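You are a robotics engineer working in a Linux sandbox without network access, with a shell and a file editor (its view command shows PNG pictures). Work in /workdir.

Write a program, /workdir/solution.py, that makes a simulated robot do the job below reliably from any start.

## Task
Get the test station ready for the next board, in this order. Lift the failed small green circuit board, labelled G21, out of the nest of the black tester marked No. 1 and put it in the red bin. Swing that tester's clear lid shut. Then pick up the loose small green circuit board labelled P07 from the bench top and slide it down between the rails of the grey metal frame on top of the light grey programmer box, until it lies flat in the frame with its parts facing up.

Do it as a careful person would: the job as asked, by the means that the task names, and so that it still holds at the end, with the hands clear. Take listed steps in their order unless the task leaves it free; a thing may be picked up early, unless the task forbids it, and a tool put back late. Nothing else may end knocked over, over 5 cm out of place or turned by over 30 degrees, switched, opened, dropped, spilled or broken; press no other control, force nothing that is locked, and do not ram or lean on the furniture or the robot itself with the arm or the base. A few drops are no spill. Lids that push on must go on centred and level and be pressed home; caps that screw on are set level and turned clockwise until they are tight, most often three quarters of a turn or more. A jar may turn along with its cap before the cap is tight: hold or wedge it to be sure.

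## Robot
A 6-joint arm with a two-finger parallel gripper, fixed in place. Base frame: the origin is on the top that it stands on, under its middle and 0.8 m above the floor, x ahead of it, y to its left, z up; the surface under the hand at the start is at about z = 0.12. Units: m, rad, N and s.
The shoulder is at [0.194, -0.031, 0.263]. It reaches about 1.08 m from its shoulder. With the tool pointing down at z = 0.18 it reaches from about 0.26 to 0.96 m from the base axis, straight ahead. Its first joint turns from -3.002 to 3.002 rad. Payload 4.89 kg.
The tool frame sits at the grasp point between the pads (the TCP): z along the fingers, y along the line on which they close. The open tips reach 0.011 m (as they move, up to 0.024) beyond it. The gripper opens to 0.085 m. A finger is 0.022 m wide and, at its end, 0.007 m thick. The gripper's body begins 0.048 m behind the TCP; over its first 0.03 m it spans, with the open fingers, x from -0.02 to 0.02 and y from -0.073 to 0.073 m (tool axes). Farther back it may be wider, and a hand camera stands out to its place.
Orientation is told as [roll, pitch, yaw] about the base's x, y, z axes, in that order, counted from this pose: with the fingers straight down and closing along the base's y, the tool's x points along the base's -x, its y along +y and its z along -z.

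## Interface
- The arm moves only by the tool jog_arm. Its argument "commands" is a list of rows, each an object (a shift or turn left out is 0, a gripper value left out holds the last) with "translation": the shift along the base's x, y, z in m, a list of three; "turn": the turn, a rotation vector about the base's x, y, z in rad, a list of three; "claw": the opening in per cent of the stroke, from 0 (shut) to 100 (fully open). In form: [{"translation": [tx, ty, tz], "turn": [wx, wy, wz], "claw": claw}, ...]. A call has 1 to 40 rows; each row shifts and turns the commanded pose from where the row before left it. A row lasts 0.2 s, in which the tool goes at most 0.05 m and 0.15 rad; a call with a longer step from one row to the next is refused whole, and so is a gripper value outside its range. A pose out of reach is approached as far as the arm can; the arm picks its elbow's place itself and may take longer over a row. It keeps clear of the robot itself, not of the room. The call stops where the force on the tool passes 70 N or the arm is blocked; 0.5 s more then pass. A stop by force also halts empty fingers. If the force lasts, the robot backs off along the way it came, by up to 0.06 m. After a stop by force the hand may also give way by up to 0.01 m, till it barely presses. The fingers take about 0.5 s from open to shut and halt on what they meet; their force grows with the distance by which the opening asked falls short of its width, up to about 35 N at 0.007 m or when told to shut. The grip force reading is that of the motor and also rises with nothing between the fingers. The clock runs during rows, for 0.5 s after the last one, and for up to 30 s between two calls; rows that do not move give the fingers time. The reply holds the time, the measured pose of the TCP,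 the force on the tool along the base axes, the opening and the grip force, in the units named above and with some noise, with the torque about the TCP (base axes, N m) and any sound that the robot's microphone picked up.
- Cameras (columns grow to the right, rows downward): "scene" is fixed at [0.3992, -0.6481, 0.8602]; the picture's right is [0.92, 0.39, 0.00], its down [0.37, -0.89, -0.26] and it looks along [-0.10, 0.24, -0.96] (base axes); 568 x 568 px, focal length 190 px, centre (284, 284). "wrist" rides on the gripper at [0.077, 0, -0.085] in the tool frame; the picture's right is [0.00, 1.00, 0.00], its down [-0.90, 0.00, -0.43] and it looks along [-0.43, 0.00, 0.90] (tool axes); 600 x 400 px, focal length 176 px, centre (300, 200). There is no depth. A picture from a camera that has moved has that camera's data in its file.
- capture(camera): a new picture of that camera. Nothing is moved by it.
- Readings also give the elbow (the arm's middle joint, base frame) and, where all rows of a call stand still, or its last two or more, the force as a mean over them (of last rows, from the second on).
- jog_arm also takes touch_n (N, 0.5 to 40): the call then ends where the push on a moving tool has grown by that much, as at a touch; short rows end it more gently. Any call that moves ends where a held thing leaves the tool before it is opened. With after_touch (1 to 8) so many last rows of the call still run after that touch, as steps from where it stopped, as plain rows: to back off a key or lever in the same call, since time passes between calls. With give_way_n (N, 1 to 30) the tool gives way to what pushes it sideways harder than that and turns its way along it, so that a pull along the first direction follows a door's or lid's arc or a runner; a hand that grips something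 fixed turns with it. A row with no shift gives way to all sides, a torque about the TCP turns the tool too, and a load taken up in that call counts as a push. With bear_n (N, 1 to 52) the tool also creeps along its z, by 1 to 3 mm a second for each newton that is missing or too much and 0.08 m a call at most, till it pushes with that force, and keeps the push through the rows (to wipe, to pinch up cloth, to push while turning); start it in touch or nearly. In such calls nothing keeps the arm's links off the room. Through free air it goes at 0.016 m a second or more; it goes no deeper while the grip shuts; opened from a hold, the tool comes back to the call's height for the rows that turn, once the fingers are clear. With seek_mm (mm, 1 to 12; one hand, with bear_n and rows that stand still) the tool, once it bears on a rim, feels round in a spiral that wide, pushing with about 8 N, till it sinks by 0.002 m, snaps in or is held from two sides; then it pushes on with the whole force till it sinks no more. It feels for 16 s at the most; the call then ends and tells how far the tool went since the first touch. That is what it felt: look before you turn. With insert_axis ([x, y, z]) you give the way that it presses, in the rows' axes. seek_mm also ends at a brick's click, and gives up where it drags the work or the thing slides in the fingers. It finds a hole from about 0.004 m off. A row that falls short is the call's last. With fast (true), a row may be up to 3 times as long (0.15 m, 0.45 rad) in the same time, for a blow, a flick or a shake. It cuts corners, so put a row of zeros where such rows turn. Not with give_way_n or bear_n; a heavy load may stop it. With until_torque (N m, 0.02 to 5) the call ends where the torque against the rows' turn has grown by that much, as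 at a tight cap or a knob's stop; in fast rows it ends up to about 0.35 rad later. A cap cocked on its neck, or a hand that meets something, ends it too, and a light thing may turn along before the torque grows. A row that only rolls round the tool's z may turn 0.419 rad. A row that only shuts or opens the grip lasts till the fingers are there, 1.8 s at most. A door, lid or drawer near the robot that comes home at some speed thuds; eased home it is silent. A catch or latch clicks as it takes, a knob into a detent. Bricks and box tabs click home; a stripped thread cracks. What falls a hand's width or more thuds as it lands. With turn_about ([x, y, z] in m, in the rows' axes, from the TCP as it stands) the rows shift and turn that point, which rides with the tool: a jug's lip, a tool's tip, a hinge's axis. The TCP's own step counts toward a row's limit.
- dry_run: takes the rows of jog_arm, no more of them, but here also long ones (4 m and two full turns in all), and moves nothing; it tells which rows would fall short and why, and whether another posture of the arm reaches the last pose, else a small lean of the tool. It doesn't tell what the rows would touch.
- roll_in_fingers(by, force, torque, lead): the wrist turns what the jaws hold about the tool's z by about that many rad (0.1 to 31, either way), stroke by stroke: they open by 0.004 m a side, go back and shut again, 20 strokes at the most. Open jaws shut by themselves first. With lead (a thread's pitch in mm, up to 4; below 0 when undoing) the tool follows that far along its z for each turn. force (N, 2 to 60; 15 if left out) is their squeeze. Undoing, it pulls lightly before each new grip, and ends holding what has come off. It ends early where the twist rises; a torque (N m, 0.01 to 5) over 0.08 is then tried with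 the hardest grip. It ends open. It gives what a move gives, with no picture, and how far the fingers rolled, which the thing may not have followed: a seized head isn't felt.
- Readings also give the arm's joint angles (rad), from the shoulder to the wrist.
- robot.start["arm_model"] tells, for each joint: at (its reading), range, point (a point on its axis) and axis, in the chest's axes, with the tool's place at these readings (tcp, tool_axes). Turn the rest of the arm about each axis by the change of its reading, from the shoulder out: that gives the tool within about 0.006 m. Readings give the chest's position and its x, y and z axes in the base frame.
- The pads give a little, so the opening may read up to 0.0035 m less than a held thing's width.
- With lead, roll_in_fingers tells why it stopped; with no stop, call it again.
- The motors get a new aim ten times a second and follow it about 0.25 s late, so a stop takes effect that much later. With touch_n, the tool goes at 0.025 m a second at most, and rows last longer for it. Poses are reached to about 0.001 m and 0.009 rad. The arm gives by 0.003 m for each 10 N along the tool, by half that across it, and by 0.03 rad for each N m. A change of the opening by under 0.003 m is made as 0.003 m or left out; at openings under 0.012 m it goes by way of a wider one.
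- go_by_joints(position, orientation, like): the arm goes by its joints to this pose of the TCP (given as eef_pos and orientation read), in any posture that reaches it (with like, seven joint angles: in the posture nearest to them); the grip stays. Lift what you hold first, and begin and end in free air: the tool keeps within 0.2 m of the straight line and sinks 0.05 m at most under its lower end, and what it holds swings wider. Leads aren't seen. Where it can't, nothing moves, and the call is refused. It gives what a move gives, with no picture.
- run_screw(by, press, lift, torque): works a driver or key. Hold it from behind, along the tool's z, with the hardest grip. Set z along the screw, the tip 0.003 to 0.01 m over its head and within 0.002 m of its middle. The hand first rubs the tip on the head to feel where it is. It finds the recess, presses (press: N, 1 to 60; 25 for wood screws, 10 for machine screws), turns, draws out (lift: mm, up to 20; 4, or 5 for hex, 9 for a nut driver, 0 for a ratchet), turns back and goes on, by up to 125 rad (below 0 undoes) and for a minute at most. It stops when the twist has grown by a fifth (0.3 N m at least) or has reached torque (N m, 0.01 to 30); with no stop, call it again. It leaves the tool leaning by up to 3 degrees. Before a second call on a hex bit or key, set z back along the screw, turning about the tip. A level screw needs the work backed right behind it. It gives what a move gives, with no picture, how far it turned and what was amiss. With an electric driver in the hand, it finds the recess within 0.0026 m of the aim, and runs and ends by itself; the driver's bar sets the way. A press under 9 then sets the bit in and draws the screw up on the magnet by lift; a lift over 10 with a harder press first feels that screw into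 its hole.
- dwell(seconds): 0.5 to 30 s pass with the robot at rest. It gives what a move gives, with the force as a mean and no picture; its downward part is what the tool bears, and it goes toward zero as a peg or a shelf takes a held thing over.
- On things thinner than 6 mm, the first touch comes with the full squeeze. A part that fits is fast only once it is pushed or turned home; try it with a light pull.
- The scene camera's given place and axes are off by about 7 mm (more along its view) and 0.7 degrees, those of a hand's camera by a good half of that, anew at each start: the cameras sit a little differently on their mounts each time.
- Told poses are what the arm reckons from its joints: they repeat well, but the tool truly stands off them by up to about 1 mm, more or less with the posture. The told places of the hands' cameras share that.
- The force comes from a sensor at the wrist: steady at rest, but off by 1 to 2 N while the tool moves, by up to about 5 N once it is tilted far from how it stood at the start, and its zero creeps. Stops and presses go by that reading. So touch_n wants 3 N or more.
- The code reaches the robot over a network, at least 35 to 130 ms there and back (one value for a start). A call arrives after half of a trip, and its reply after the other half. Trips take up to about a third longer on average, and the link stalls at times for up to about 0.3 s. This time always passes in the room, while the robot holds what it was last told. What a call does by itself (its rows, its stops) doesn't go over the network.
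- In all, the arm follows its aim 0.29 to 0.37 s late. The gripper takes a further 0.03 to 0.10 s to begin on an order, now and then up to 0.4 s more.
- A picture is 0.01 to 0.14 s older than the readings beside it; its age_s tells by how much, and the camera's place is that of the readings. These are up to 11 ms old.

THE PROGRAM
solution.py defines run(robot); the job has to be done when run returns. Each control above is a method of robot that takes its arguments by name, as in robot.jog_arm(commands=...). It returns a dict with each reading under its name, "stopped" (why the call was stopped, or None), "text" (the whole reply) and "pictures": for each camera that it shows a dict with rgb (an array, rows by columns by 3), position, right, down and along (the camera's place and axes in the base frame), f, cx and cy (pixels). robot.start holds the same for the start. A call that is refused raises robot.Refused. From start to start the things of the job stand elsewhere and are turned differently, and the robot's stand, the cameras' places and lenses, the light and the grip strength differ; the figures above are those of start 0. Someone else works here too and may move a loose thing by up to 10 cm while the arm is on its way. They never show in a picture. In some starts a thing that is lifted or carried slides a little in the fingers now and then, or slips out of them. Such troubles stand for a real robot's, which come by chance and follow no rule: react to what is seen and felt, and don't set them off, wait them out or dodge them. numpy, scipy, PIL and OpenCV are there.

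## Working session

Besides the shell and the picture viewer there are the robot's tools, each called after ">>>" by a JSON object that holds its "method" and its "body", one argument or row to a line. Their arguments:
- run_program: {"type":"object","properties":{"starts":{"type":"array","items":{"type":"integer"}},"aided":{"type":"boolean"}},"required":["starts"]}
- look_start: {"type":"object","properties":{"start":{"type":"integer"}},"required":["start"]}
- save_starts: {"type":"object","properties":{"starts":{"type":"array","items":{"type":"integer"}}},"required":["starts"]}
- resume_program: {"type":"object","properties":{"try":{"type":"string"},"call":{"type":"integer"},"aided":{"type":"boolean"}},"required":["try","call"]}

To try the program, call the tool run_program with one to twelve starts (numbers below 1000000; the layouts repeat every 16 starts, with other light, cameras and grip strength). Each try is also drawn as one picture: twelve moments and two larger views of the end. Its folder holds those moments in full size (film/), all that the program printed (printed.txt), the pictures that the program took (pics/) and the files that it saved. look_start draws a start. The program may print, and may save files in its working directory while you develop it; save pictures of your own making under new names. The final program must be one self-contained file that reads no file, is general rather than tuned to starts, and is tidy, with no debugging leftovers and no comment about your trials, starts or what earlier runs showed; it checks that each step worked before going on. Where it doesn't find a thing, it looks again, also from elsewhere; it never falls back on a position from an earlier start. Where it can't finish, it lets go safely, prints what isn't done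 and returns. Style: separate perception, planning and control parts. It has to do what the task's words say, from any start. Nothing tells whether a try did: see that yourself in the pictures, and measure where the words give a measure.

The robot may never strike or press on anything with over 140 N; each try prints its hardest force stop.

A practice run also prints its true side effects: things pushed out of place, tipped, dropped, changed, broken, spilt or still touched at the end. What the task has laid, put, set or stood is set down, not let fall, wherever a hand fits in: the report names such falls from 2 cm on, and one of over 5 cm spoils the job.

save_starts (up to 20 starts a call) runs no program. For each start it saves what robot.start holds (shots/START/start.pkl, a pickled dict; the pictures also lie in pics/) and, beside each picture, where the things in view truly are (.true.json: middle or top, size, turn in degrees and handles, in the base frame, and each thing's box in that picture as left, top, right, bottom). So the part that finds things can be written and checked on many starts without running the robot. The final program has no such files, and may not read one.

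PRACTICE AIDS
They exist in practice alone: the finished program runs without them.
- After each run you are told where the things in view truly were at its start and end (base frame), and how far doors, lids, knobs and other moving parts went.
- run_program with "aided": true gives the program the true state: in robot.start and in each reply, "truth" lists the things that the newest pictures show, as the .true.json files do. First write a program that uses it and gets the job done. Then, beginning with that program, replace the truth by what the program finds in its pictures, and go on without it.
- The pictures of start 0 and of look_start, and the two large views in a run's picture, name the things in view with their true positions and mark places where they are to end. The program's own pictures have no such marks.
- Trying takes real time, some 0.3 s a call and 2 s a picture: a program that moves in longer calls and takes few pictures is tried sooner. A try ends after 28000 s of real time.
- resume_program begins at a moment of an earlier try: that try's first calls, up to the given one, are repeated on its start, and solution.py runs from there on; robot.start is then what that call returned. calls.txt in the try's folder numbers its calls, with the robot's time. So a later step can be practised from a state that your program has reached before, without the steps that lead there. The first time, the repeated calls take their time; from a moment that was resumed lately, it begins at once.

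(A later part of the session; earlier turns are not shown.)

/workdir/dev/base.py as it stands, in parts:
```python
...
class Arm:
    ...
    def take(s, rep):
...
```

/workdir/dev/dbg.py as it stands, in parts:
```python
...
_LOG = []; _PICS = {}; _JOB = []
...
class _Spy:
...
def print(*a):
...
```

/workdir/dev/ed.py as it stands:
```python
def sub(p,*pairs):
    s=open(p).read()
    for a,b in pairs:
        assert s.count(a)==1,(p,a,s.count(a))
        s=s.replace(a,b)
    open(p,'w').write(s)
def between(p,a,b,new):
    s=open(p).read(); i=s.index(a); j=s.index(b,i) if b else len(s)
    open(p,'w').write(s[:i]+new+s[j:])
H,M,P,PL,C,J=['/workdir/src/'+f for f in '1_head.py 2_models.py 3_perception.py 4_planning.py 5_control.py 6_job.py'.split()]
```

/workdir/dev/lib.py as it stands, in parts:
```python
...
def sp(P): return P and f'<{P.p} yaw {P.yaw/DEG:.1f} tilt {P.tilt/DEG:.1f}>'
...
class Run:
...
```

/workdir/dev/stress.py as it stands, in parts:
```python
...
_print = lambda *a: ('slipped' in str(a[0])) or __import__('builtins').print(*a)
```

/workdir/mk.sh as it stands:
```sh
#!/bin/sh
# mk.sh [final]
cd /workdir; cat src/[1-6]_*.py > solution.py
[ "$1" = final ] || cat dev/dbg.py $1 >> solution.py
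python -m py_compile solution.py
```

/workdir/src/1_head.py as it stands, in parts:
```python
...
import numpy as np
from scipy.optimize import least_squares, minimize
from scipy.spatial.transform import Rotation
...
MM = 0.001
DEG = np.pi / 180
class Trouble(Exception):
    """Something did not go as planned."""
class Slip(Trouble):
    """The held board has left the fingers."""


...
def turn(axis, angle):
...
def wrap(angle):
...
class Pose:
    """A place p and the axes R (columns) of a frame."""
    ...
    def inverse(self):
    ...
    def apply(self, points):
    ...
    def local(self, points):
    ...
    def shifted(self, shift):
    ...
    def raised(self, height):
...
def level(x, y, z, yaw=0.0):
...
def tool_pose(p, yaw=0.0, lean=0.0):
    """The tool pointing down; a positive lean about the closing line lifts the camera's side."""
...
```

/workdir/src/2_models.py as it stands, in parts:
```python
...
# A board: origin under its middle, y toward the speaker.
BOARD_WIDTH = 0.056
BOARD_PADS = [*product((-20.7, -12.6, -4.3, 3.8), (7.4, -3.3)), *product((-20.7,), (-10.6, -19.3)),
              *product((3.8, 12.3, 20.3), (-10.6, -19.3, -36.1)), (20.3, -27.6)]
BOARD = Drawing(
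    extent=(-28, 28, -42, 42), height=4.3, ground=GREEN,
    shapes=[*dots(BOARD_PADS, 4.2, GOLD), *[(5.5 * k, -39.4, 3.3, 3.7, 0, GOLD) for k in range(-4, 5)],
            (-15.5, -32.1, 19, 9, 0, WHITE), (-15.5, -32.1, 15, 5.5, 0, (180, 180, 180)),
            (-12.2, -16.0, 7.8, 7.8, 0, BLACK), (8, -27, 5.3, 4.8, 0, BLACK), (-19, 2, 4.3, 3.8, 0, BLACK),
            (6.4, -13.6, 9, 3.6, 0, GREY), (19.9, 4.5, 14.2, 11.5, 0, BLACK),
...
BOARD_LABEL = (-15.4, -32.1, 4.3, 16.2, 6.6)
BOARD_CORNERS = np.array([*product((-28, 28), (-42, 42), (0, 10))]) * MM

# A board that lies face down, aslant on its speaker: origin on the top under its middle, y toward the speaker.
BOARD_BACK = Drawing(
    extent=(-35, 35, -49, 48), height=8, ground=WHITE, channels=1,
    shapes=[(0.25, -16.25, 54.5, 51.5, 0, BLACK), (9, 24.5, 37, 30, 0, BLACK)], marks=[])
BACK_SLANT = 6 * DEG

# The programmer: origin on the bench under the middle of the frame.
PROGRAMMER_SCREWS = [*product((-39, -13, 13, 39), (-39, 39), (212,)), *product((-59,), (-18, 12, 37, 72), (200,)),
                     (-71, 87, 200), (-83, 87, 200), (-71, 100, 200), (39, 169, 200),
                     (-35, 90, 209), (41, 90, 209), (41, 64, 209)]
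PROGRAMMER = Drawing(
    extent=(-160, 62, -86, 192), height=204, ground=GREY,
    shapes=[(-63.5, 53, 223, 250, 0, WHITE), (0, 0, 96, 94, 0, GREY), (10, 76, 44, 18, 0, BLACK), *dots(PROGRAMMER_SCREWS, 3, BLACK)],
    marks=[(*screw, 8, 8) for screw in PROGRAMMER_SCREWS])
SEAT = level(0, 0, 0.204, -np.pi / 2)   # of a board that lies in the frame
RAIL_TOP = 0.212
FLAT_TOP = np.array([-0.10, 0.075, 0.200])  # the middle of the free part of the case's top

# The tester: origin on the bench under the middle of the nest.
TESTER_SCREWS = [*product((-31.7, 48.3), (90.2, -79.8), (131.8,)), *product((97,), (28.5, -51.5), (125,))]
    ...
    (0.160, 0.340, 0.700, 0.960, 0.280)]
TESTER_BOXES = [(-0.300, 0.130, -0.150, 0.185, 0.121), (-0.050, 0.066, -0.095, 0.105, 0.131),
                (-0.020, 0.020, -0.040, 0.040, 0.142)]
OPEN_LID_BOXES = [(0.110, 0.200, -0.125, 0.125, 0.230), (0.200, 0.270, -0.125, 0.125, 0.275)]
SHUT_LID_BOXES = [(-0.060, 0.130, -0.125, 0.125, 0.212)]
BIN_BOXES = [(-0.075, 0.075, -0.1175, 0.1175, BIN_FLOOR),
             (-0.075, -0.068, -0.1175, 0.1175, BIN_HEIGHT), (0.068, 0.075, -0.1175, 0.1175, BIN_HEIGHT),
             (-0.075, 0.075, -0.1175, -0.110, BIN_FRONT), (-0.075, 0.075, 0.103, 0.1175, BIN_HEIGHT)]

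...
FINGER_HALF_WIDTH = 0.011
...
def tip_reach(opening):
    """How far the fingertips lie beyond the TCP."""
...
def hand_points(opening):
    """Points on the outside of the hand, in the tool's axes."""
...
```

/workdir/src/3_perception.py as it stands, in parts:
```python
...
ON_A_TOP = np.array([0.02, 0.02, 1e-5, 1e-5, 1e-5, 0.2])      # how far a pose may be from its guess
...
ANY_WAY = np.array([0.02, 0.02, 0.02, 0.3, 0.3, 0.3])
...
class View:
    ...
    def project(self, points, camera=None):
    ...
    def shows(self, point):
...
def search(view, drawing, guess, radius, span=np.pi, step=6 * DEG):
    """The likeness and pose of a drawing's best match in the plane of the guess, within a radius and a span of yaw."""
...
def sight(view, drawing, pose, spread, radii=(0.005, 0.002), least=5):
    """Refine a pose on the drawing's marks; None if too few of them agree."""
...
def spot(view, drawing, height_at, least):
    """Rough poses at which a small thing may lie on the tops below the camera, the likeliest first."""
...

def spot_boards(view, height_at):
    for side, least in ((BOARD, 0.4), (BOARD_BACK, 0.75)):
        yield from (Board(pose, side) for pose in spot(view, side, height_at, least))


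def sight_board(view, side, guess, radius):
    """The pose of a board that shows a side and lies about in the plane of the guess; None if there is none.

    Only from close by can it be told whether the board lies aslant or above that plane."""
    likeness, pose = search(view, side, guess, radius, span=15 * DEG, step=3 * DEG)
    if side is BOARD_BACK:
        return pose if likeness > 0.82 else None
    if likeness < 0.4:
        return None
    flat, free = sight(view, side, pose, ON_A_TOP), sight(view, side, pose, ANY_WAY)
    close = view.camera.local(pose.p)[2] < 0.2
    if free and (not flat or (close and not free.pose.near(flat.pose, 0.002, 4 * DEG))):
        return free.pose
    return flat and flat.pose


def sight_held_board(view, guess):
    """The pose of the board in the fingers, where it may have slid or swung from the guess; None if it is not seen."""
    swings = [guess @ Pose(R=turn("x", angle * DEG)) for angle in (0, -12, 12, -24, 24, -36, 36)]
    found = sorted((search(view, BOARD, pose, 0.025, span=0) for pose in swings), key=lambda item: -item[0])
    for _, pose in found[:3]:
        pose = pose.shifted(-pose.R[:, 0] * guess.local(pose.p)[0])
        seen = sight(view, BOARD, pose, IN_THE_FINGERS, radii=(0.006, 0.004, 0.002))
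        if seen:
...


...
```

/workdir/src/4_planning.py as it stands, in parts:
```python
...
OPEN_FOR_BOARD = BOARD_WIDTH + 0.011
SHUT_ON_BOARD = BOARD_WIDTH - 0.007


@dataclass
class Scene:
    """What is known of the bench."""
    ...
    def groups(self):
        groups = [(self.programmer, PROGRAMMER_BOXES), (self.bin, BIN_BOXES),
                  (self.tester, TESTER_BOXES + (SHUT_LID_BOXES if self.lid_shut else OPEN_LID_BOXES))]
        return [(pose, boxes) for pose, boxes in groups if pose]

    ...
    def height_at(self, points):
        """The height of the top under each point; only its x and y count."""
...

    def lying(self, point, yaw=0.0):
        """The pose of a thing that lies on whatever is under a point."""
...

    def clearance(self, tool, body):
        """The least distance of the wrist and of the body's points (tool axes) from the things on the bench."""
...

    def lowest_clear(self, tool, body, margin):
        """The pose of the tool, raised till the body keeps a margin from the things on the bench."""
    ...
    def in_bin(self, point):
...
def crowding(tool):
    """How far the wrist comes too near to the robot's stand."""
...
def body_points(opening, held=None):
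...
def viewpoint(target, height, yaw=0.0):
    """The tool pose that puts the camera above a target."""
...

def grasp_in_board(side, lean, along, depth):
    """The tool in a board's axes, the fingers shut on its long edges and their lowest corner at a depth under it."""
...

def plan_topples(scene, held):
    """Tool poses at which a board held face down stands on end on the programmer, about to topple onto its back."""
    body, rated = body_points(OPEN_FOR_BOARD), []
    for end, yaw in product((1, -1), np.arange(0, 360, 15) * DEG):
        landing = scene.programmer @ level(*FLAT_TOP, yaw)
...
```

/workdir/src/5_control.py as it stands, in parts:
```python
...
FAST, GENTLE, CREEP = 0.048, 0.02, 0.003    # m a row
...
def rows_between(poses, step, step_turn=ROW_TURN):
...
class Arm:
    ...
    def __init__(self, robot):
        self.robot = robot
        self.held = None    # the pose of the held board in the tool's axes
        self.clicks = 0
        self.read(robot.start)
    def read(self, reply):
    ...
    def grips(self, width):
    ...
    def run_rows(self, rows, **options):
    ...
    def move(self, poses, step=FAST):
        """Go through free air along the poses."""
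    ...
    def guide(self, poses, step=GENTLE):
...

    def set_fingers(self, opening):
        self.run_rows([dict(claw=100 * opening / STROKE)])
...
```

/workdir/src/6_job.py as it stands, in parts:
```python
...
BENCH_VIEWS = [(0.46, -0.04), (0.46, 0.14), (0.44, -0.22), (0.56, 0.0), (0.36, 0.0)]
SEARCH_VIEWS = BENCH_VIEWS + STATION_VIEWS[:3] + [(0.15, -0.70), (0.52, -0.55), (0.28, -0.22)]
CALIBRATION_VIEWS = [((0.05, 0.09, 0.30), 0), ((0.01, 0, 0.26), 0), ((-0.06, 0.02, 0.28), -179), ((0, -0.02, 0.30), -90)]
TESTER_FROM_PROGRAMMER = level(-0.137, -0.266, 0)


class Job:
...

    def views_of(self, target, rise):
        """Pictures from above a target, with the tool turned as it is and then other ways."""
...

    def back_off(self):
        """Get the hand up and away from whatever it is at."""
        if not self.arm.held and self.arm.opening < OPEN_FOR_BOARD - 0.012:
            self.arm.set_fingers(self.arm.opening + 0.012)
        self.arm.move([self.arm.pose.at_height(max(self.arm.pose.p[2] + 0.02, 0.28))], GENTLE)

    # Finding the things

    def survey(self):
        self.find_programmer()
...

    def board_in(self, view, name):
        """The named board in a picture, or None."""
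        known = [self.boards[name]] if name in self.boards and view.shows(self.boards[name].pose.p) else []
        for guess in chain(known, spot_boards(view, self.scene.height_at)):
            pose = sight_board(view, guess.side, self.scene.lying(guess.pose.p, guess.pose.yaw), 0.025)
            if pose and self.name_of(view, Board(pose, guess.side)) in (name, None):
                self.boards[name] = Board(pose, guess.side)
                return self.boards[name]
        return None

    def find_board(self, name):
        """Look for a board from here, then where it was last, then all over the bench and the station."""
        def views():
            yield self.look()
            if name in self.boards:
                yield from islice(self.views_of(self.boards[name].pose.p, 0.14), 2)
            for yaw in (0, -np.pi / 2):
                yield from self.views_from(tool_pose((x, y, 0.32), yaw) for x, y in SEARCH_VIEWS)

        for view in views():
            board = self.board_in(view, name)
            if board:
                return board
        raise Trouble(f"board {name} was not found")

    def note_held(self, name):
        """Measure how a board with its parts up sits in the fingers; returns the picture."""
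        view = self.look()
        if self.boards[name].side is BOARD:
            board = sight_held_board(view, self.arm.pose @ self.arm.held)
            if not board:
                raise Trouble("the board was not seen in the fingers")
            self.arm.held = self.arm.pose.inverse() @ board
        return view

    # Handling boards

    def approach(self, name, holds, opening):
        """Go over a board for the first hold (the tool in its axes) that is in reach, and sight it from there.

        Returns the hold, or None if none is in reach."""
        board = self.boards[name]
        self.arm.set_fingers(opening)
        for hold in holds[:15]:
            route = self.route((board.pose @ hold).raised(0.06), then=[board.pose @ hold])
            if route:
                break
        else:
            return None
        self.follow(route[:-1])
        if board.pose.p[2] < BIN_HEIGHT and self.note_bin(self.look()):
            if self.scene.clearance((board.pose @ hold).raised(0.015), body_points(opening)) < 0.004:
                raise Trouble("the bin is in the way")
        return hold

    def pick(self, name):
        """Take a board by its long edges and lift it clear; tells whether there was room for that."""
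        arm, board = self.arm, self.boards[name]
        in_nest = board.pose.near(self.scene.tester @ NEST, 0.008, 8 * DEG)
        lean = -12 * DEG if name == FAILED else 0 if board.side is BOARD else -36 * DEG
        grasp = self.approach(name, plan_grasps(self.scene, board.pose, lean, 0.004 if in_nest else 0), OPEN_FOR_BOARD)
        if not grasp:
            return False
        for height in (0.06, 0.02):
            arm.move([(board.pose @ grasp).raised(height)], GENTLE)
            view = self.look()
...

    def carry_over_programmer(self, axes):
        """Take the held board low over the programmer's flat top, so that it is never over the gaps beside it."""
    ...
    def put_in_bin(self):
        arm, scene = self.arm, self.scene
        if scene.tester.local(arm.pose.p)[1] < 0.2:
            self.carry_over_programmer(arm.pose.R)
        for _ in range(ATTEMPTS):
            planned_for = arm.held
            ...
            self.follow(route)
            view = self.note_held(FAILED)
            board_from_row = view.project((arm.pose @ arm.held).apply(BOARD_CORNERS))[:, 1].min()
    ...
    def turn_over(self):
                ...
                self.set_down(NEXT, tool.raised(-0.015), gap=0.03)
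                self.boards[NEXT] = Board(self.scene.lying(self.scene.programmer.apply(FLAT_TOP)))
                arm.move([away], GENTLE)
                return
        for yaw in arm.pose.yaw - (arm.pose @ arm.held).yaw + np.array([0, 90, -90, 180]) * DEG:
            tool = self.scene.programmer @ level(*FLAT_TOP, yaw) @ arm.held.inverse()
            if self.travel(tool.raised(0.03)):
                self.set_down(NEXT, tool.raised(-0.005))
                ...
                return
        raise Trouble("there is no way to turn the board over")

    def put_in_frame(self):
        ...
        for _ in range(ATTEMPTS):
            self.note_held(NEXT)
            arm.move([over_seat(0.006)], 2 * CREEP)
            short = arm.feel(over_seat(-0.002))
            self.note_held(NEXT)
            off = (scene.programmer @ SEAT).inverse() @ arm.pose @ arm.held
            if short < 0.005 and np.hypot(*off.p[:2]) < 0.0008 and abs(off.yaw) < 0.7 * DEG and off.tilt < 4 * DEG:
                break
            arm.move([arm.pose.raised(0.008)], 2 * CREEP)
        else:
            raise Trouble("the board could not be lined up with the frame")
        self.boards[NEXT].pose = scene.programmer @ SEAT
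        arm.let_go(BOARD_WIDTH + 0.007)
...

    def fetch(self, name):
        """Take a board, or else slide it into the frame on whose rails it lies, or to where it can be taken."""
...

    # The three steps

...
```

```bash
cd /workdir && python - <<'E'
exec(open('dev/ed.py').read())
sub(H,("from scipy.optimize import least_squares, minimize","from scipy.optimize import least_squares, linprog, minimize"))
between(M,'TESTER_BOXES =','OPEN_LID_BOXES','''TESTER_BOXES = [
    (-0.300, 0.130, -0.150, 0.185, 0.121), (-0.300, -0.113, -0.150, -0.012, 0.150),     # the case and its controls
    (-0.069, -0.057, -0.017, 0.017, 0.158),                                             # the lid's catch
    (-0.051, 0.076, -0.106, 0.118, 0.132), (-0.014, 0.033, -0.005, 0.043, 0.138),       # the nest's plate and pins
    (-0.029, -0.011, 0.036, 0.054, 0.142), (0.028, 0.046, 0.035, 0.054, 0.142),         # its pegs
    (-0.029, -0.011, -0.048, -0.028, 0.142), (0.022, 0.042, -0.048, -0.010, 0.142)]
''')
sub(M,("BOARD_WIDTH = 0.056\n","BOARD_WIDTH, BOARD_THICKNESS = 0.056, 0.0043\n"),
 ("BOARD_CORNERS = np.array([*product((-28, 28), (-42, 42), (0, 10))]) * MM\n",'''BOARD_CORNERS = np.array([*product((-28, 28), (-42, 42), (0, 10))]) * MM
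BOARD_UNDERSIDE = np.array([(x, y, 0) for x, y in product(range(-25, 26, 5), range(-39, 40, 6)) if x < 8 or y < 8]) * MM
'''),
 ("BACK_SLANT = 6 * DEG\n",'''BACK_SLANT = 6 * DEG


@dataclass
class Board:
    pose: Pose
    side: Drawing = BOARD   # the one that faces up

    def at(self, pose):
        return Board(pose, self.side)

    def underside(self):
        return self.pose.apply(BOARD_UNDERSIDE * (1 if self.side is BOARD else -1, 1, 1))

'''))
between(P,'@dataclass\nclass Board:','def sight_held_board','''def spot_boards(view, height_at):
    for side, least in ((BOARD, 0.4), (BOARD_BACK, 0.75)):
        yield from (Board(pose, side) for pose in spot(view, side, height_at, least))


def sight_board(view, guess, settled):
    """The board that lies near a guess, or None. Settled tells how a board would come to rest at a place.

    Only from close by, and with its parts up, can it be seen whether a board lies otherwise."""
    def match(board):
        return search(view, guess.side, board.pose, 0.025, span=15 * DEG, step=3 * DEG)

    as_guessed = match(guess)
    at_rest = match(settled(guess.at(as_guessed[1])))
    likeness, pose = max(as_guessed, at_rest, key=lambda item: item[0])
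    if guess.side is BOARD_BACK:
        return guess.at(at_rest[1]) if likeness > 0.82 else None
    if likeness < 0.35:
        return None
    resting = sight(view, BOARD, at_rest[1], ON_A_TOP)
    free = sight(view, BOARD, pose, ANY_WAY, radii=(0.007, 0.004, 0.002))
    close = view.camera.local(pose.p)[2] < 0.2
    otherwise = free and (not resting or (close and not free.pose.near(resting.pose, 0.002, 4 * DEG)))
    seen = free if otherwise else resting
    return Board(seen.pose) if seen and search(view, BOARD, seen.pose, 0.002, span=0)[0] > 0.42 else None


''')
between(PL,'    def lying(','    def clearance(','''    def settled(self, board):
        """The board at the same place and yaw, as low as it can lie on what is under it."""
        flat = level(*board.pose.p[:2], 0, board.pose.yaw)
        points = board.at(flat).underside()
        heights = self.height_at(points)
        bears = heights < self.height_at(flat.p) + 0.025
        x, y, _ = flat.local(points[bears]).T
        z, slope_x, slope_y = linprog([1, 0, 0], A_ub=-np.column_stack([np.ones_like(x), x, y]), b_ub=-heights[bears],
                                      bounds=[(0, None), (-0.5, 0.5), (-0.5, 0.5)]).x
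        return board.at(flat @ Pose((0, 0, z), turn("xy", np.arctan([slope_y, -slope_x]))))

''')
between(PL,'def grasp_in_board(','def plan_topples(','''def roomy_first(scene, body, rated, place):
    """Of the (cost, hold) pairs, the holds at which the body is clear of other things: the roomy and cheap ones first."""
    tight = []
    for _, hold in sorted(rated, key=lambda item: item[0]):
        room = min(scene.clearance(tool, body) for tool in place(hold))
        if room > 0.011:
            yield hold
        elif room > 0.004:
            tight.append(hold)
    yield from tight


def plan_grasps(scene, board, best_lean=0.0):
    """Grasps by the long edges, as poses of the tool in a board's axes, the best first.

    The shut fingertips are level with the board's underside, and have to get about that far down beside it."""
    pose, rated = board.pose, []
    across = np.arcsin(pose.R[2, 0])
    rolls = np.linspace(0, across, 3) if abs(across) > 3 * DEG else [0]
    for side, lean, along, roll in product((0, np.pi), np.arange(-36, 37, 6) * DEG, np.arange(-34, 3, 6) * MM, rolls):
        low = BOARD_WIDTH / 2 * abs(np.sin(roll))
        tips = Pose((0, along, FINGER_HALF_WIDTH * abs(np.sin(lean)) - low), turn("y", roll))
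        tips = tips @ tool_pose((0, 0, 0), np.pi / 2 + side, lean)
        points = (pose @ tips).apply(FINGERTIPS_WAY)
        short = np.max(scene.height_at(points) - points[:, 2])
        if short < BOARD_THICKNESS / 2:
            grasp = tips @ Pose((0, 0, -tip_reach(BOARD_WIDTH)))
            rated.append((abs(lean - best_lean) / (12 * DEG) + 0.2 * side + 50 * abs(along + 0.016) + 5 * abs(roll)
                          + 1500 * max(short, -0.002) + 100 * crowding(pose @ grasp), grasp))
    return roomy_first(scene, body_points(OPEN_FOR_BOARD), rated, lambda grasp: [(pose @ grasp).raised(0.015)])


def plan_slide_goals(scene, board):
    """Places to which a board can be slid, never against an edge or off a top, and be grasped; the nearest first."""
    step, start = 0.005, scene.settled(board)
    ends = {direction: start for direction in range(0, 360, 30)}
    for count in range(1, 25):
        for direction, before in list(ends.items()):
            pushed = before.at(before.pose.shifted(step * turn("z", direction * DEG)[:, 0]))
            points, after = pushed.underside(), scene.settled(pushed)
            if np.max(scene.height_at(points) - points[:, 2]) > 0.003 or after.pose.p[2] < start.pose.p[2] - 0.025:
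                del ends[direction]
                continue
            ends[direction] = after
            if count % 6 == 0 and after.pose.tilt < 8 * DEG and next(plan_grasps(scene, after), None):
                yield after.pose


def plan_touches(scene, pose, goal):
    """Poses (in a board's axes) of the shut fingers on it, clear of other things at both ends of a slide."""
    rated = []
    for x, yaw, lean in product((0, -0.016, 0.016), np.arange(0, 360, 45) * DEG, np.array([0, 12, 24]) * DEG):
        touch = pose.inverse() @ tool_pose(pose.apply((x, -0.01, 0.007)), yaw, lean) @ Pose((0, 0, -tip_reach(0)))
        rated.append((lean / (12 * DEG) + 50 * abs(x) + 100 * crowding(pose @ touch), touch))
    return roomy_first(scene, hand_points(0), rated,
                       lambda touch: [(pose @ touch).shifted(shift).raised(0.015) for shift in (0, goal.p - pose.p)])


''')
sub(PL,("SHUT_ON_BOARD = BOARD_WIDTH - 0.007\n",'''SHUT_ON_BOARD = BOARD_WIDTH - 0.007
FINGERTIPS_WAY = np.array([*product((-11, -5, 0, 5, 11), (-42, -35, -29, 29, 35, 42), (0,))]) * MM     # as they shut
'''))
sub(C,('''    def set_fingers(''','''    def drag(self, shift, force=5):
        """Shift the tool while it keeps pressing on what it touches."""
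        self.run_rows(rows_between([self.pose, self.pose.shifted(shift)], CREEP), bear_n=force)

    def set_fingers('''))
between(J,'    def back_off(','    # Finding the things','''    def back_off(self):
        """Get the hand up and away from whatever it is at."""
        arm = self.arm
        if not arm.held and arm.opening < OPEN_FOR_BOARD - 0.012:
            arm.guide([arm.pose, arm.pose.raised(0.004)])
            arm.set_fingers(arm.opening + 0.012)
        arm.guide([arm.pose, arm.pose.raised(0.05)])

''')
between(J,'    def board_in(','    def note_held(','''    def board_in(self, view, name):
        """The named board in a picture, or None."""
        known = [self.boards[name]] if name in self.boards and view.shows(self.boards[name].pose.p) else []
        for guess in chain(known, spot_boards(view, self.scene.height_at)):
            board = sight_board(view, guess, self.scene.settled)
            if board and self.name_of(view, board) in (name, None):
                return board
        return None

    def search_views(self, near):
        """Pictures from here, from above a place, and then of the whole bench and station, working outward."""
        scene = self.scene
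        yield self.look()
        places = [*BENCH_PLACES, *scene.programmer.apply(PROGRAMMER_PLACES)[:, :2], *scene.tester.apply(TESTER_PLACES)[:, :2]]
        places = [near[:2], *sorted(places, key=lambda place: np.linalg.norm(place - near[:2]))]
        for rise, skip in ((0.10, 0), (0.20, 1)):
            for place in places:
                yield from islice(self.views_of(np.array([*place, scene.height_at(place)]), rise, skip), 1)

    def find_board(self, name):
        near = self.boards[name].pose.p if name in self.boards else self.arm.pose.p
        for view in self.search_views(near):
            board = self.board_in(view, name)
            if board:
                self.boards[name] = board
                return board
        raise Lost(f"board {name} was not found")

''')
between(J,'    def views_of(','    def back_off(','''    def views_of(self, target, rise, skip=0):
        """Pictures from above a target, with the tool turned as it is (unless that is skipped) and then other ways."""
        yaws = self.arm.pose.yaw + np.array([0, -90, 90, 180][skip:]) * DEG
        poses = [viewpoint(target, max(target[2] + rise, 0.26), yaw) for yaw in yaws]
        return self.views_from(pose for pose in poses
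                               if not crowding(pose) and self.scene.clearance(pose, self.body()) > 0.02)

''')
between(J,'    def note_held(','    def carry_over_programmer(','''    def note_held(self, name):
        """Measure how a board with its parts up sits in the fingers; returns the picture and whether that worked."""
        view = self.look()
        board = self.boards[name].side is BOARD and sight_held_board(view, self.arm.pose @ self.arm.held)
        if board:
            self.arm.held = self.arm.pose.inverse() @ board
        return view, bool(board)

    # Handling boards

    def approach(self, name, holds, opening):
        """Go over a board for the first of the holds (the tool in its axes) that is in reach; None if none is."""
        pose = self.boards[name].pose
        for hold in islice(holds, 12):
            route = self.route((pose @ hold).raised(0.06), then=[pose @ hold])
            if route:
                break
        else:
            return None
        self.arm.set_fingers(opening)
        self.follow(route[:-1] if self.arm.pose.p[2] > route[-1].p[2] + 0.1 else route)
        if pose.p[2] < 0.05 and self.note_bin(self.look()):
            if self.scene.clearance((pose @ hold).raised(0.015), body_points(opening)) < 0.004:
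                raise Trouble("the bin is in the way")
        return hold

    def sight_from(self, name, hold, heights):
        """Come down toward a hold, sighting the board at each of the heights over it; returns the hold's pose."""
        for height in heights:
            planned = self.boards.pop(name)
            self.arm.move([(planned.pose @ hold).raised(height)], GENTLE)
            view = self.look()
            board = sight_board(view, planned, self.scene.settled)
            if not board:
                raise Trouble(f"board {name} is not where it was seen")
            self.boards[self.name_of(view, board) or name] = board
            if name not in self.boards:
                raise Trouble(f"this is not board {name}")
            if not board.pose.near(planned.pose, 0.008, 6 * DEG):
                raise Trouble(f"board {name} lies otherwise than it seemed to")
        return board.pose @ hold

    def pick(self, name):
        """Take a board by its long edges and lift it clear; tells whether there was room for that."""
        arm, board = self.arm, self.boards[name]
        lean = -12 * DEG if name == FAILED else 0 if board.side is BOARD else -36 * DEG
        grasp = self.approach(name, plan_grasps(self.scene, board, lean), OPEN_FOR_BOARD)
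        if not grasp:
            return False
        tool = self.sight_from(name, grasp, (0.06, 0.02))
        closing = tip_reach(BOARD_WIDTH) - tip_reach(OPEN_FOR_BOARD)
        arm.move([tool.raised(0.02)], GENTLE)
        short = arm.feel(tool.raised(-closing - 0.003)) - 0.003
        arm.guide([arm.pose, arm.pose.raised(closing + 0.0004)])
        if short < BOARD_THICKNESS - 0.001:
            arm.set_fingers(SHUT_ON_BOARD)
        if not arm.grips(BOARD_WIDTH):
            raise Miss(f"the fingers did not get hold of board {name}")
        arm.held = arm.pose.inverse() @ self.boards[name].pose
        arm.move([arm.pose.raised(0.025)], 2 * CREEP)
        self.note_held(name)
        return True

    def slide(self, name, goals):
        """Press the shut fingertips lightly on a board and slide it to the first of the goals that allows it."""
        arm, board = self.arm, self.boards[name]
        for goal in goals:
            touch = self.approach(name, plan_touches(self.scene, board.pose, goal), 0)
            if touch:
                break
        else:
            raise Trouble(f"there is no room to get at board {name}")
        arm.move([(board.pose @ touch).raised(0.02)], GENTLE)
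        arm.feel((board.pose @ touch).raised(-0.01))
        arm.drag((goal.p - board.pose.p) * (1, 1, 0))
        arm.guide([arm.pose, arm.pose.raised(0.06)])
        self.boards[name] = board.at(goal)

    def set_down(self, name, tool, gap=0.015):
        """Lower the held board to a pose of the tool, or till it touches within a gap above that, and let go."""
        arm = self.arm
        if arm.feel(tool, 2 * CREEP, force=4) > gap:
            raise Trouble("something was touched on the way down")
        self.boards[name] = self.scene.settled(self.boards[name].at(arm.pose @ arm.held))
        arm.let_go(OPEN_FOR_BOARD)

''')
sub(J,("view = self.note_held(FAILED)","view, _ = self.note_held(FAILED)"),
 ('''        if scene.tester.local(arm.pose.p)[1] < 0.2:
''','''        if scene.tester.local(arm.pose.p)[1] < 0.2:
            self.travel(scene.lowest_clear(Pose(scene.tester.apply(CLEAR_OF_NEST), arm.pose.R), self.body(), 0.015))
'''),
 ("Board(self.scene.lying(self.scene.programmer.apply(FLAT_TOP)))","Board(self.scene.programmer @ Pose(FLAT_TOP))"),
 ("SEARCH_VIEWS = BENCH_VIEWS + STATION_VIEWS[:3] + [(0.15, -0.70), (0.52, -0.55), (0.28, -0.22)]\n",
  '''BENCH_PLACES = [(0.42, -0.16), (0.42, 0.0), (0.42, 0.16), (0.56, -0.12), (0.56, 0.08), (0.28, 0.10), (0.28, -0.08)]
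PROGRAMMER_PLACES = [(-0.06, 0.05, 0), (0.11, 0.22, 0), (-0.04, 0.26, 0), (0.17, 0.02, 0)]
TESTER_PLACES = [(0, 0, 0), (0, 0.13, 0), (-0.13, 0.08, 0)]
'''),
 ("TESTER_FROM_PROGRAMMER = level(-0.137, -0.266, 0)\n","TESTER_FROM_PROGRAMMER = level(-0.137, -0.266, 0)\nCLEAR_OF_NEST = (0.01, 0.11, 0.17)     # where a board is lifted off the tester, in its axes\n"),
 ('''            self.note_held(NEXT)
            arm.move([over_seat(0.006)], 2 * CREEP)
            short = arm.feel(over_seat(-0.002))
            self.note_held(NEXT)
''','''            self.note_held(NEXT)
            arm.move([over_seat(0.006)], 2 * CREEP)
            short = arm.feel(over_seat(-0.002))
            _, seen = self.note_held(NEXT)
'''),
 ('''            if short < 0.005 and np.hypot(*off.p[:2]) < 0.0008 and abs(off.yaw) < 0.7 * DEG and off.tilt < 4 * DEG:
                break
            arm.move([arm.pose.raised(0.008)], 2 * CREEP)
        else:
            raise Trouble("the board could not be lined up with the frame")
''','''            lined_up = np.hypot(*off.p[:2]) < 0.0008 and abs(off.yaw) < 0.7 * DEG and off.tilt < 4 * DEG
            if seen and lined_up and short < 0.005:
                break
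            arm.move([arm.pose.raised(0.008)], 2 * CREEP)
        else:
            return self.lay_on_programmer()
'''),
 ('''                return
        for yaw in arm.pose.yaw - (arm.pose @ arm.held).yaw + np.array([0, 90, -90, 180]) * DEG:
''','''                return
        self.lay_on_programmer()

    def lay_on_programmer(self):
        """Lay the held board on the programmer's flat top, where there is room to take it anew."""
        arm = self.arm
        for yaw in (arm.pose @ arm.held).yaw + np.array([0, 90, -90, 180]) * DEG:
'''),
 ('''        raise Trouble("there is no way to turn the board over")''','''        raise Trouble("there is no way to lay the board down")'''),
 ('''onto its back.

        If this grasp doesn't allow that, the board is laid there, where there is room for a better one."""''','''onto its back, if the grasp allows."""'''),
 ("self.boards[NEXT].pose = scene.programmer @ SEAT","self.boards[NEXT] = Board(scene.programmer @ SEAT)"),
)
between(J,'    def fetch(','    # The three steps','''    def fetch(self, name, misses):
        """Take a board, or else slide it into the frame on whose rails it lies, or to where it can be taken."""
        board, seat = self.boards[name], self.scene.programmer @ SEAT
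        if name == NEXT and board.side is BOARD and board.pose.near(seat, 0.02, 12 * DEG):
            self.slide(name, [seat])
        elif misses > 1 or not self.pick(name):
            self.slide(name, islice(plan_slide_goals(self.scene, board), 5))

    def deliver(self, name, put, arrived):
        """Fetch a board and put it away, until it is seen to have arrived."""
        misses = 0
        for _ in range(ROUNDS):
            try:
                if not self.arm.held:
                    if arrived(self.find_board(name)):
                        return
                    self.fetch(name, misses)
                    misses = 0
                if self.arm.held:
                    put()
            except Lost:
                raise
            except Trouble as trouble:
                print(f"{name}: {trouble}")
                misses = (misses + isinstance(trouble, Miss)) % 3
                if isinstance(trouble, Slip):
                    self.boards[name] = self.scene.settled(self.boards[name].at(trouble.pose))
                self.back_off()
        raise Trouble(f"board {name} could not be put away")

''')
sub(H,('''    """The held board has left the fingers."""
''','''    """The held board has left the fingers, somewhere before a pose."""

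    def __init__(self, pose):
        super().__init__("the board slipped out of the fingers")
        self.pose = pose


class Miss(Trouble):
    """A grasp did not take."""


class Lost(Trouble):
    """A thing is not to be seen from anywhere."""
'''))
sub(C,('''            self.held = None
            raise Slip("the board slipped out of the fingers")''','''            pose, self.held = self.pose @ self.held, None
            raise Slip(pose)'''))
E
./mk.sh && cat > dev/t_spot.py <<'E'
exec(open('/workdir/dev/lib.py').read())
from multiprocessing import Pool
cv2.setNumThreads(1)
_R={}
def one(a):
    d,n=a; R=_R.setdefault(d,None) or _R.__setitem__(d,Run(d)) or _R[d]; v=R.view(n); out=[]
    tr=[t for t in (v.truth or []) if t['name']=='circuit board' and t['centre'][2]<0.41]
    hit=set(); t0=time.time()
    for g in spot_boards(v,R.scene.height_at):
        nm='F' if g.side is BOARD else 'B'
        k=[i for i,t in enumerate(tr) if np.hypot(*(np.array(t['centre'][:2])-g.pose.p[:2]))<0.025 and ((t.get('tilt') or 0)>90)==(nm=='B')]
        b=sight_board(v,g,R.scene.settled); hit|=set(k)
        dist=np.linalg.norm(v.camera.p-g.pose.p)
        if b:
            lk=search(v,g.side,b.pose,0.002,0)[0]
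            if k:
                t=tr[k[0]]; e=(b.pose.apply((0,0,0.005))-t['centre'])*1000
                out.append(f'{d} {n} {nm} TRUE lk={lk:.2f} d={dist:.2f} err {e.round(1)} yaw {wrap(b.pose.yaw-t["yaw"]*DEG)/DEG:.1f} tilt {b.pose.tilt/DEG:.0f}/{t.get("tilt") or 0}')
            else: out.append(f'{d} {n} {nm} FALSE lk={lk:.2f} d={dist:.2f} {sp(b.pose)}')
        elif k: out.append(f'{d} {n} {nm} UNSEEN d={dist:.2f} {tr[k[0]]["centre"]} {tr[k[0]].get("tilt")} px {v.project(g.pose.p).round()}')
    return out
if __name__=='__main__':
    jobs=[]
    for a in sys.argv[1:]:
        d,lo,hi=a.split(':'); jobs+=[(d,n) for n in Run(d).ids if int(lo)<=n<=int(hi)]
    with Pool() as P:
        for o in P.imap(one,jobs):
            for l in o: print(l)
E
time python dev/t_spot.py 018_start11:0:60 018_start15:42:130 018_start14:42:110 018_start16:42:100 016_start4:0:40 > /tmp/spot.txt; grep -c TRUE /tmp/spot.txt; grep -v TRUE /tmp/spot.txt | head -40; grep TRUE /tmp/spot.txt | grep -v '/0$' | head -50
```

```text
68
018_start11 53 F UNSEEN d=0.19 [0.1, -0.768, 0.145] 16 px [289. 207.]
018_start15 45 F UNSEEN d=0.34 [0.23, -0.583, 0.133] 11 px [293. 202.]
018_start15 63 F UNSEEN d=0.49 [0.42, -0.23, 0.005] 0 px [202. 180.]
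018_start15 104 F UNSEEN d=0.49 [0.42, -0.23, 0.005] 0 px [203. 180.]
018_start15 125 F UNSEEN d=0.49 [0.42, -0.23, 0.005] 0 px [284. 227.]
018_start14 84 F UNSEEN d=0.48 [0.37, -0.206, 0.005] 0 px [266. 217.]
018_start14 96 F UNSEEN d=0.49 [0.37, -0.206, 0.005] 0 px [303. 229.]
018_start16 99 F UNSEEN d=0.24 [0.18, -0.689, 0.145] 12 px [283. 176.]
016_start4 5 F UNSEEN d=0.45 [0.37, -0.241, 0.005] 0 px [198. 109.]
016_start4 29 F UNSEEN d=0.27 [0.37, -0.241, 0.005] 0 px [291. 294.]
016_start4 32 F UNSEEN d=0.25 [0.37, -0.241, 0.005] 0 px [291. 316.]
018_start11 48 F TRUE lk=0.55 d=0.28 err [-0.6 -1.   0.1] yaw 1.0 tilt 16/16
018_start11 55 F TRUE lk=0.53 d=0.16 err [ 0.3 -1.  -0.3] yaw 1.2 tilt 17/16
018_start15 48 F TRUE lk=0.62 d=0.33 err [-0.6 -1.4 -0.9] yaw 1.0 tilt 10/11
018_start15 66 F TRUE lk=0.67 d=0.30 err [-0.4 -1.3 -1.1] yaw 0.6 tilt 9/11
018_start15 69 F TRUE lk=0.66 d=0.34 err [-0.2 -2.2 -1.3] yaw 0.2 tilt 9/11
018_start15 107 F TRUE lk=0.67 d=0.30 err [-0.3 -1.5 -1.1] yaw 0.6 tilt 9/11
018_start15 110 F TRUE lk=0.54 d=0.34 err [ 2.2 -3.2 -7. ] yaw 0.6 tilt 0/11
018_start16 42 F TRUE lk=0.60 d=0.31 err [-0.4  0.3 -0.7] yaw -0.2 tilt 11/12
018_start16 45 F TRUE lk=0.60 d=0.25 err [-0.7  0.7  0.1] yaw -0.8 tilt 11/12
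018_start16 50 F TRUE lk=0.55 d=0.19 err [-0.7  0.8  0.4] yaw -0.7 tilt 12/12
018_start16 52 F TRUE lk=0.51 d=0.16 err [-0.6  0.6  0.2] yaw -0.6 tilt 12/12
018_start16 57 F TRUE lk=0.57 d=0.24 err [-1.   0.9  0.6] yaw -1.3 tilt 6/12
018_start16 62 F TRUE lk=0.59 d=0.19 err [-0.6  0.3 -0. ] yaw -0.6 tilt 12/12
018_start16 64 F TRUE lk=0.50 d=0.16 err [-0.6  0.9  0.5] yaw -0.6 tilt 11/12
018_start16 66 F TRUE lk=0.56 d=0.24 err [-0.8  0.8  0.6] yaw -1.6 tilt 6/12
018_start16 71 F TRUE lk=0.59 d=0.19 err [-0.6  0.3 -0.3] yaw -0.6 tilt 12/12
018_start16 73 F TRUE lk=0.51 d=0.16 err [-0.4  1.3  0.4] yaw -0.5 tilt 12/12
018_start16 78 F TRUE lk=0.54 d=0.24 err [-0.6  0.9  0.6] yaw -1.1 tilt 6/12
018_start16 83 F TRUE lk=0.55 d=0.19 err [-0.9  0.7  0.7] yaw -0.5 tilt 12/12
018_start16 85 F TRUE lk=0.50 d=0.16 err [-0.7  1.2  0.5] yaw -0.5 tilt 11/12
018_start16 90 F TRUE lk=0.57 d=0.24 err [-1.   1.   0.6] yaw -1.4 tilt 6/12
018_start16 95 F TRUE lk=0.55 d=0.19 err [-0.7  1.2  0.3] yaw -0.6 tilt 12/12
018_start16 97 F TRUE lk=0.51 d=0.16 err [-0.8  1.2  0.2] yaw -0.6 tilt 11/12
016_start4 5 B TRUE lk=0.98 d=0.41 err [ 0.2 -0.3 -0. ] yaw 179.0 tilt 0/174
016_start4 8 B TRUE lk=0.98 d=0.42 err [ 0.7 -2.3 -0. ] yaw 179.0 tilt 0/174
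016_start4 11 B TRUE lk=0.97 d=0.34 err [ 0.8 -1.7 -0. ] yaw 179.0 tilt 0/174
016_start4 14 B TRUE lk=0.97 d=0.24 err [-0.  -1.5 -0. ] yaw 179.0 tilt 0/174
016_start4 17 B TRUE lk=0.95 d=0.18 err [ 0.2 -2.  -0. ] yaw 179.0 tilt 0/174
016_start4 20 B TRUE lk=0.93 d=0.15 err [-0.1 -2.4 -0. ] yaw 179.0 tilt 0/174
016_start4 26 B TRUE lk=0.96 d=0.24 err [ 0.1  0.1 -0. ] yaw 179.0 tilt 0/174
016_start4 29 B TRUE lk=0.92 d=0.18 err [ 0.3  1.6 -0. ] yaw 179.0 tilt 0/174
016_start4 32 B TRUE lk=0.90 d=0.15 err [ 0.6  2.1 -0. ] yaw 179.0 tilt 0/174
016_start4 38 B TRUE lk=0.95 d=0.14 err [ 0.2  0.1 -0. ] yaw 179.0 tilt 0/174
real	1m22.358s
user	2m40.255s
sys	0m1.534s
```

```bash
cd /workdir && python - <<'E'
exec(open('dev/ed.py').read())
between(J,'    def sight_from(','        closing = tip_reach','''    def come_down(self, name, hold):
        """Come down to just over a hold, sighting the board on the way; tells whether it lies as was planned for."""
        planned = self.boards[name]
        for height in (0.06, 0.02):
            guess = self.boards.pop(name)
            self.arm.move([(guess.pose @ hold).raised(height)], GENTLE)
            view = self.look()
            board = sight_board(view, guess, self.scene.settled)
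            if not board:
                raise Trouble(f"board {name} is not where it was seen")
            self.boards[self.name_of(view, board) or name] = board
            if name not in self.boards:
                raise Trouble(f"this is not board {name}")
            if not board.pose.near(planned.pose, 0.004, 4 * DEG):
                return False
        return True

    def pick(self, name):
        """Take a board by its long edges and lift it clear; tells whether there was room for that."""
        arm = self.arm
        lean = -12 * DEG if name == FAILED else 0 if self.boards[name].side is BOARD else -36 * DEG
        for _ in range(3):
            grasp = self.approach(name, plan_grasps(self.scene, self.boards[name], lean), OPEN_FOR_BOARD)
            if not grasp:
                return False
            if self.come_down(name, grasp):
                break
        tool = self.boards[name].pose @ grasp
''')
sub(J,('''            guess = self.boards.pop(name)
            self.arm.move([(guess.pose @ hold).raised(height)], GENTLE)
            view = self.look()
            board = sight_board(view, guess, self.scene.settled)
            if not board:
                raise Trouble(f"board {name} is not where it was seen")
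            self.boards[self.name_of(view, board) or name] = board
            if name not in self.boards:
                raise Trouble(f"this is not board {name}")
''','''            self.arm.move([(self.boards[name].pose @ hold).raised(height)], GENTLE)
            view = self.look()
            board = sight_board(view, self.boards[name], self.scene.settled)
            if not board:
                raise Miss(f"board {name} is not where it was seen")
            found = self.name_of(view, board) or name
            del self.boards[name]
            self.boards[found] = board
            if found != name:
                raise Trouble(f"this is board {found}")
'''))
E
cat > dev/cyc.py <<'E'
import random as _rnd
class _Stop(BaseException): pass
_C = dict(left=None, limit=10**9, truth=None, rng=_rnd.Random())
_spy_get = _Spy.__getattr__
def _stress(s, name):
    g = _spy_get(s, name)
    def h(**k):
        if s.n > _C['limit']: raise _Stop()
        j = _JOB[0] if _JOB else None
        if name == 'jog_arm' and _C['left'] is not None and j.arm.held and 'translation' in k['commands'][0]:
            rows = k['commands']
            if 'touch_n' in k: _C['left'] = 0; del k['touch_n']; rows = [dict(translation=[0, 0, 0])]
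            i = _C['left']
            if i < len(rows):
                k['commands'] = rows[:i] + [dict(rows[i], claw=76)] + rows[i + 1:i + 3] + [dict(claw=76)] * (len(rows) < 38)
                _C['left'] = None; _LOG.append(f'DROP row {i} of {len(rows)}'); _C['truth'] = 'want'
            else: _C['left'] -= len(rows)
        rep = g(**k)
        if name == 'capture' and _C['truth'] == 'want':
            near = [t for t in rep.get('truth') or [] if t['name'] == 'circuit board' and t['centre'][2] < 0.41]
            if near:
                t = min(near, key=lambda t: np.hypot(*(np.array(t['centre'][:2]) - j.arm.pose.p[:2])))
                _C['truth'] = f"{(_C['frame'].local(t['centre']) * 1000).round().astype(int).tolist()} tilt {t.get('tilt') or 0}"
        return rep
    return h
_Spy.__getattr__ = _stress
_msgs = []
def print(*a): _LOG.append('PRINT ' + ' '.join(map(str, a))); _msgs.append(str(a[0]))
def _cycles(robot, name, count, lo, hi):
    j = Job(robot); a = j.arm; j.survey(); j.scene.lid_shut = False
    _C['frame'] = j.scene.tester if name == FAILED else j.scene.programmer
    if name == NEXT: j.travel(tool_pose((*BENCH_VIEWS[2], 0.32)))
    home = j.find_board(name).pose
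    real = j.put_in_bin if name == FAILED else j.put_in_frame
    out = []
    for c in range(count):
        row = _C['left'] = _C['rng'].randint(lo, hi); _C['limit'] = robot.n + 230; n0 = robot.n; _msgs.clear(); done = []; k0 = len(_LOG)
        _LOG.append(f'CYCLE {c}')
        def put():
            if _C['left'] is not None or (name == NEXT and j.boards[name].side is BOARD_BACK): return real()
            if j.boards[name].side is BOARD_BACK: j.lay_on_programmer(); raise _Stop('face down G21 recovered')
            tool = home @ a.held.inverse()
            if not j.travel(tool.raised(0.03)): raise _Stop('no way home')
            j.set_down(name, tool); a.guide([a.pose, a.pose.raised(0.05)]); done.append(1)
        res = 'ok'
        try: j.deliver(name, put, lambda b: bool(done) or (j.seated(b) if name == NEXT else j.scene.in_bin(b.pose.p)))
        except (Trouble, _Stop) as e: res = 'FAIL ' + str(e)
        if res == 'ok' and not done: res = 'arrived'
        acts = ''.join(l[0] for l in _LOG[k0:] if l.startswith(('slide(', 'turn_over(')))
        out.append(f'#{n0} r{row} {_C["truth"]} {robot.n - n0}c {acts} {[m[5:32] for m in _msgs if "slipped" not in m] or ""} {res}')
        if res != 'ok': break
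    _print('\n'.join(out))
E
cat dev/cyc.py > dev/cycG.py; echo 'def _run(robot): _cycles(robot, FAILED, 9, 1, 17)' >> dev/cycG.py
cat dev/cyc.py > dev/cycP.py; echo 'def _run(robot): _cycles(robot, NEXT, 9, 5, 36)' >> dev/cycP.py
./mk.sh dev/cycG.py
```

```text
(no output)
```

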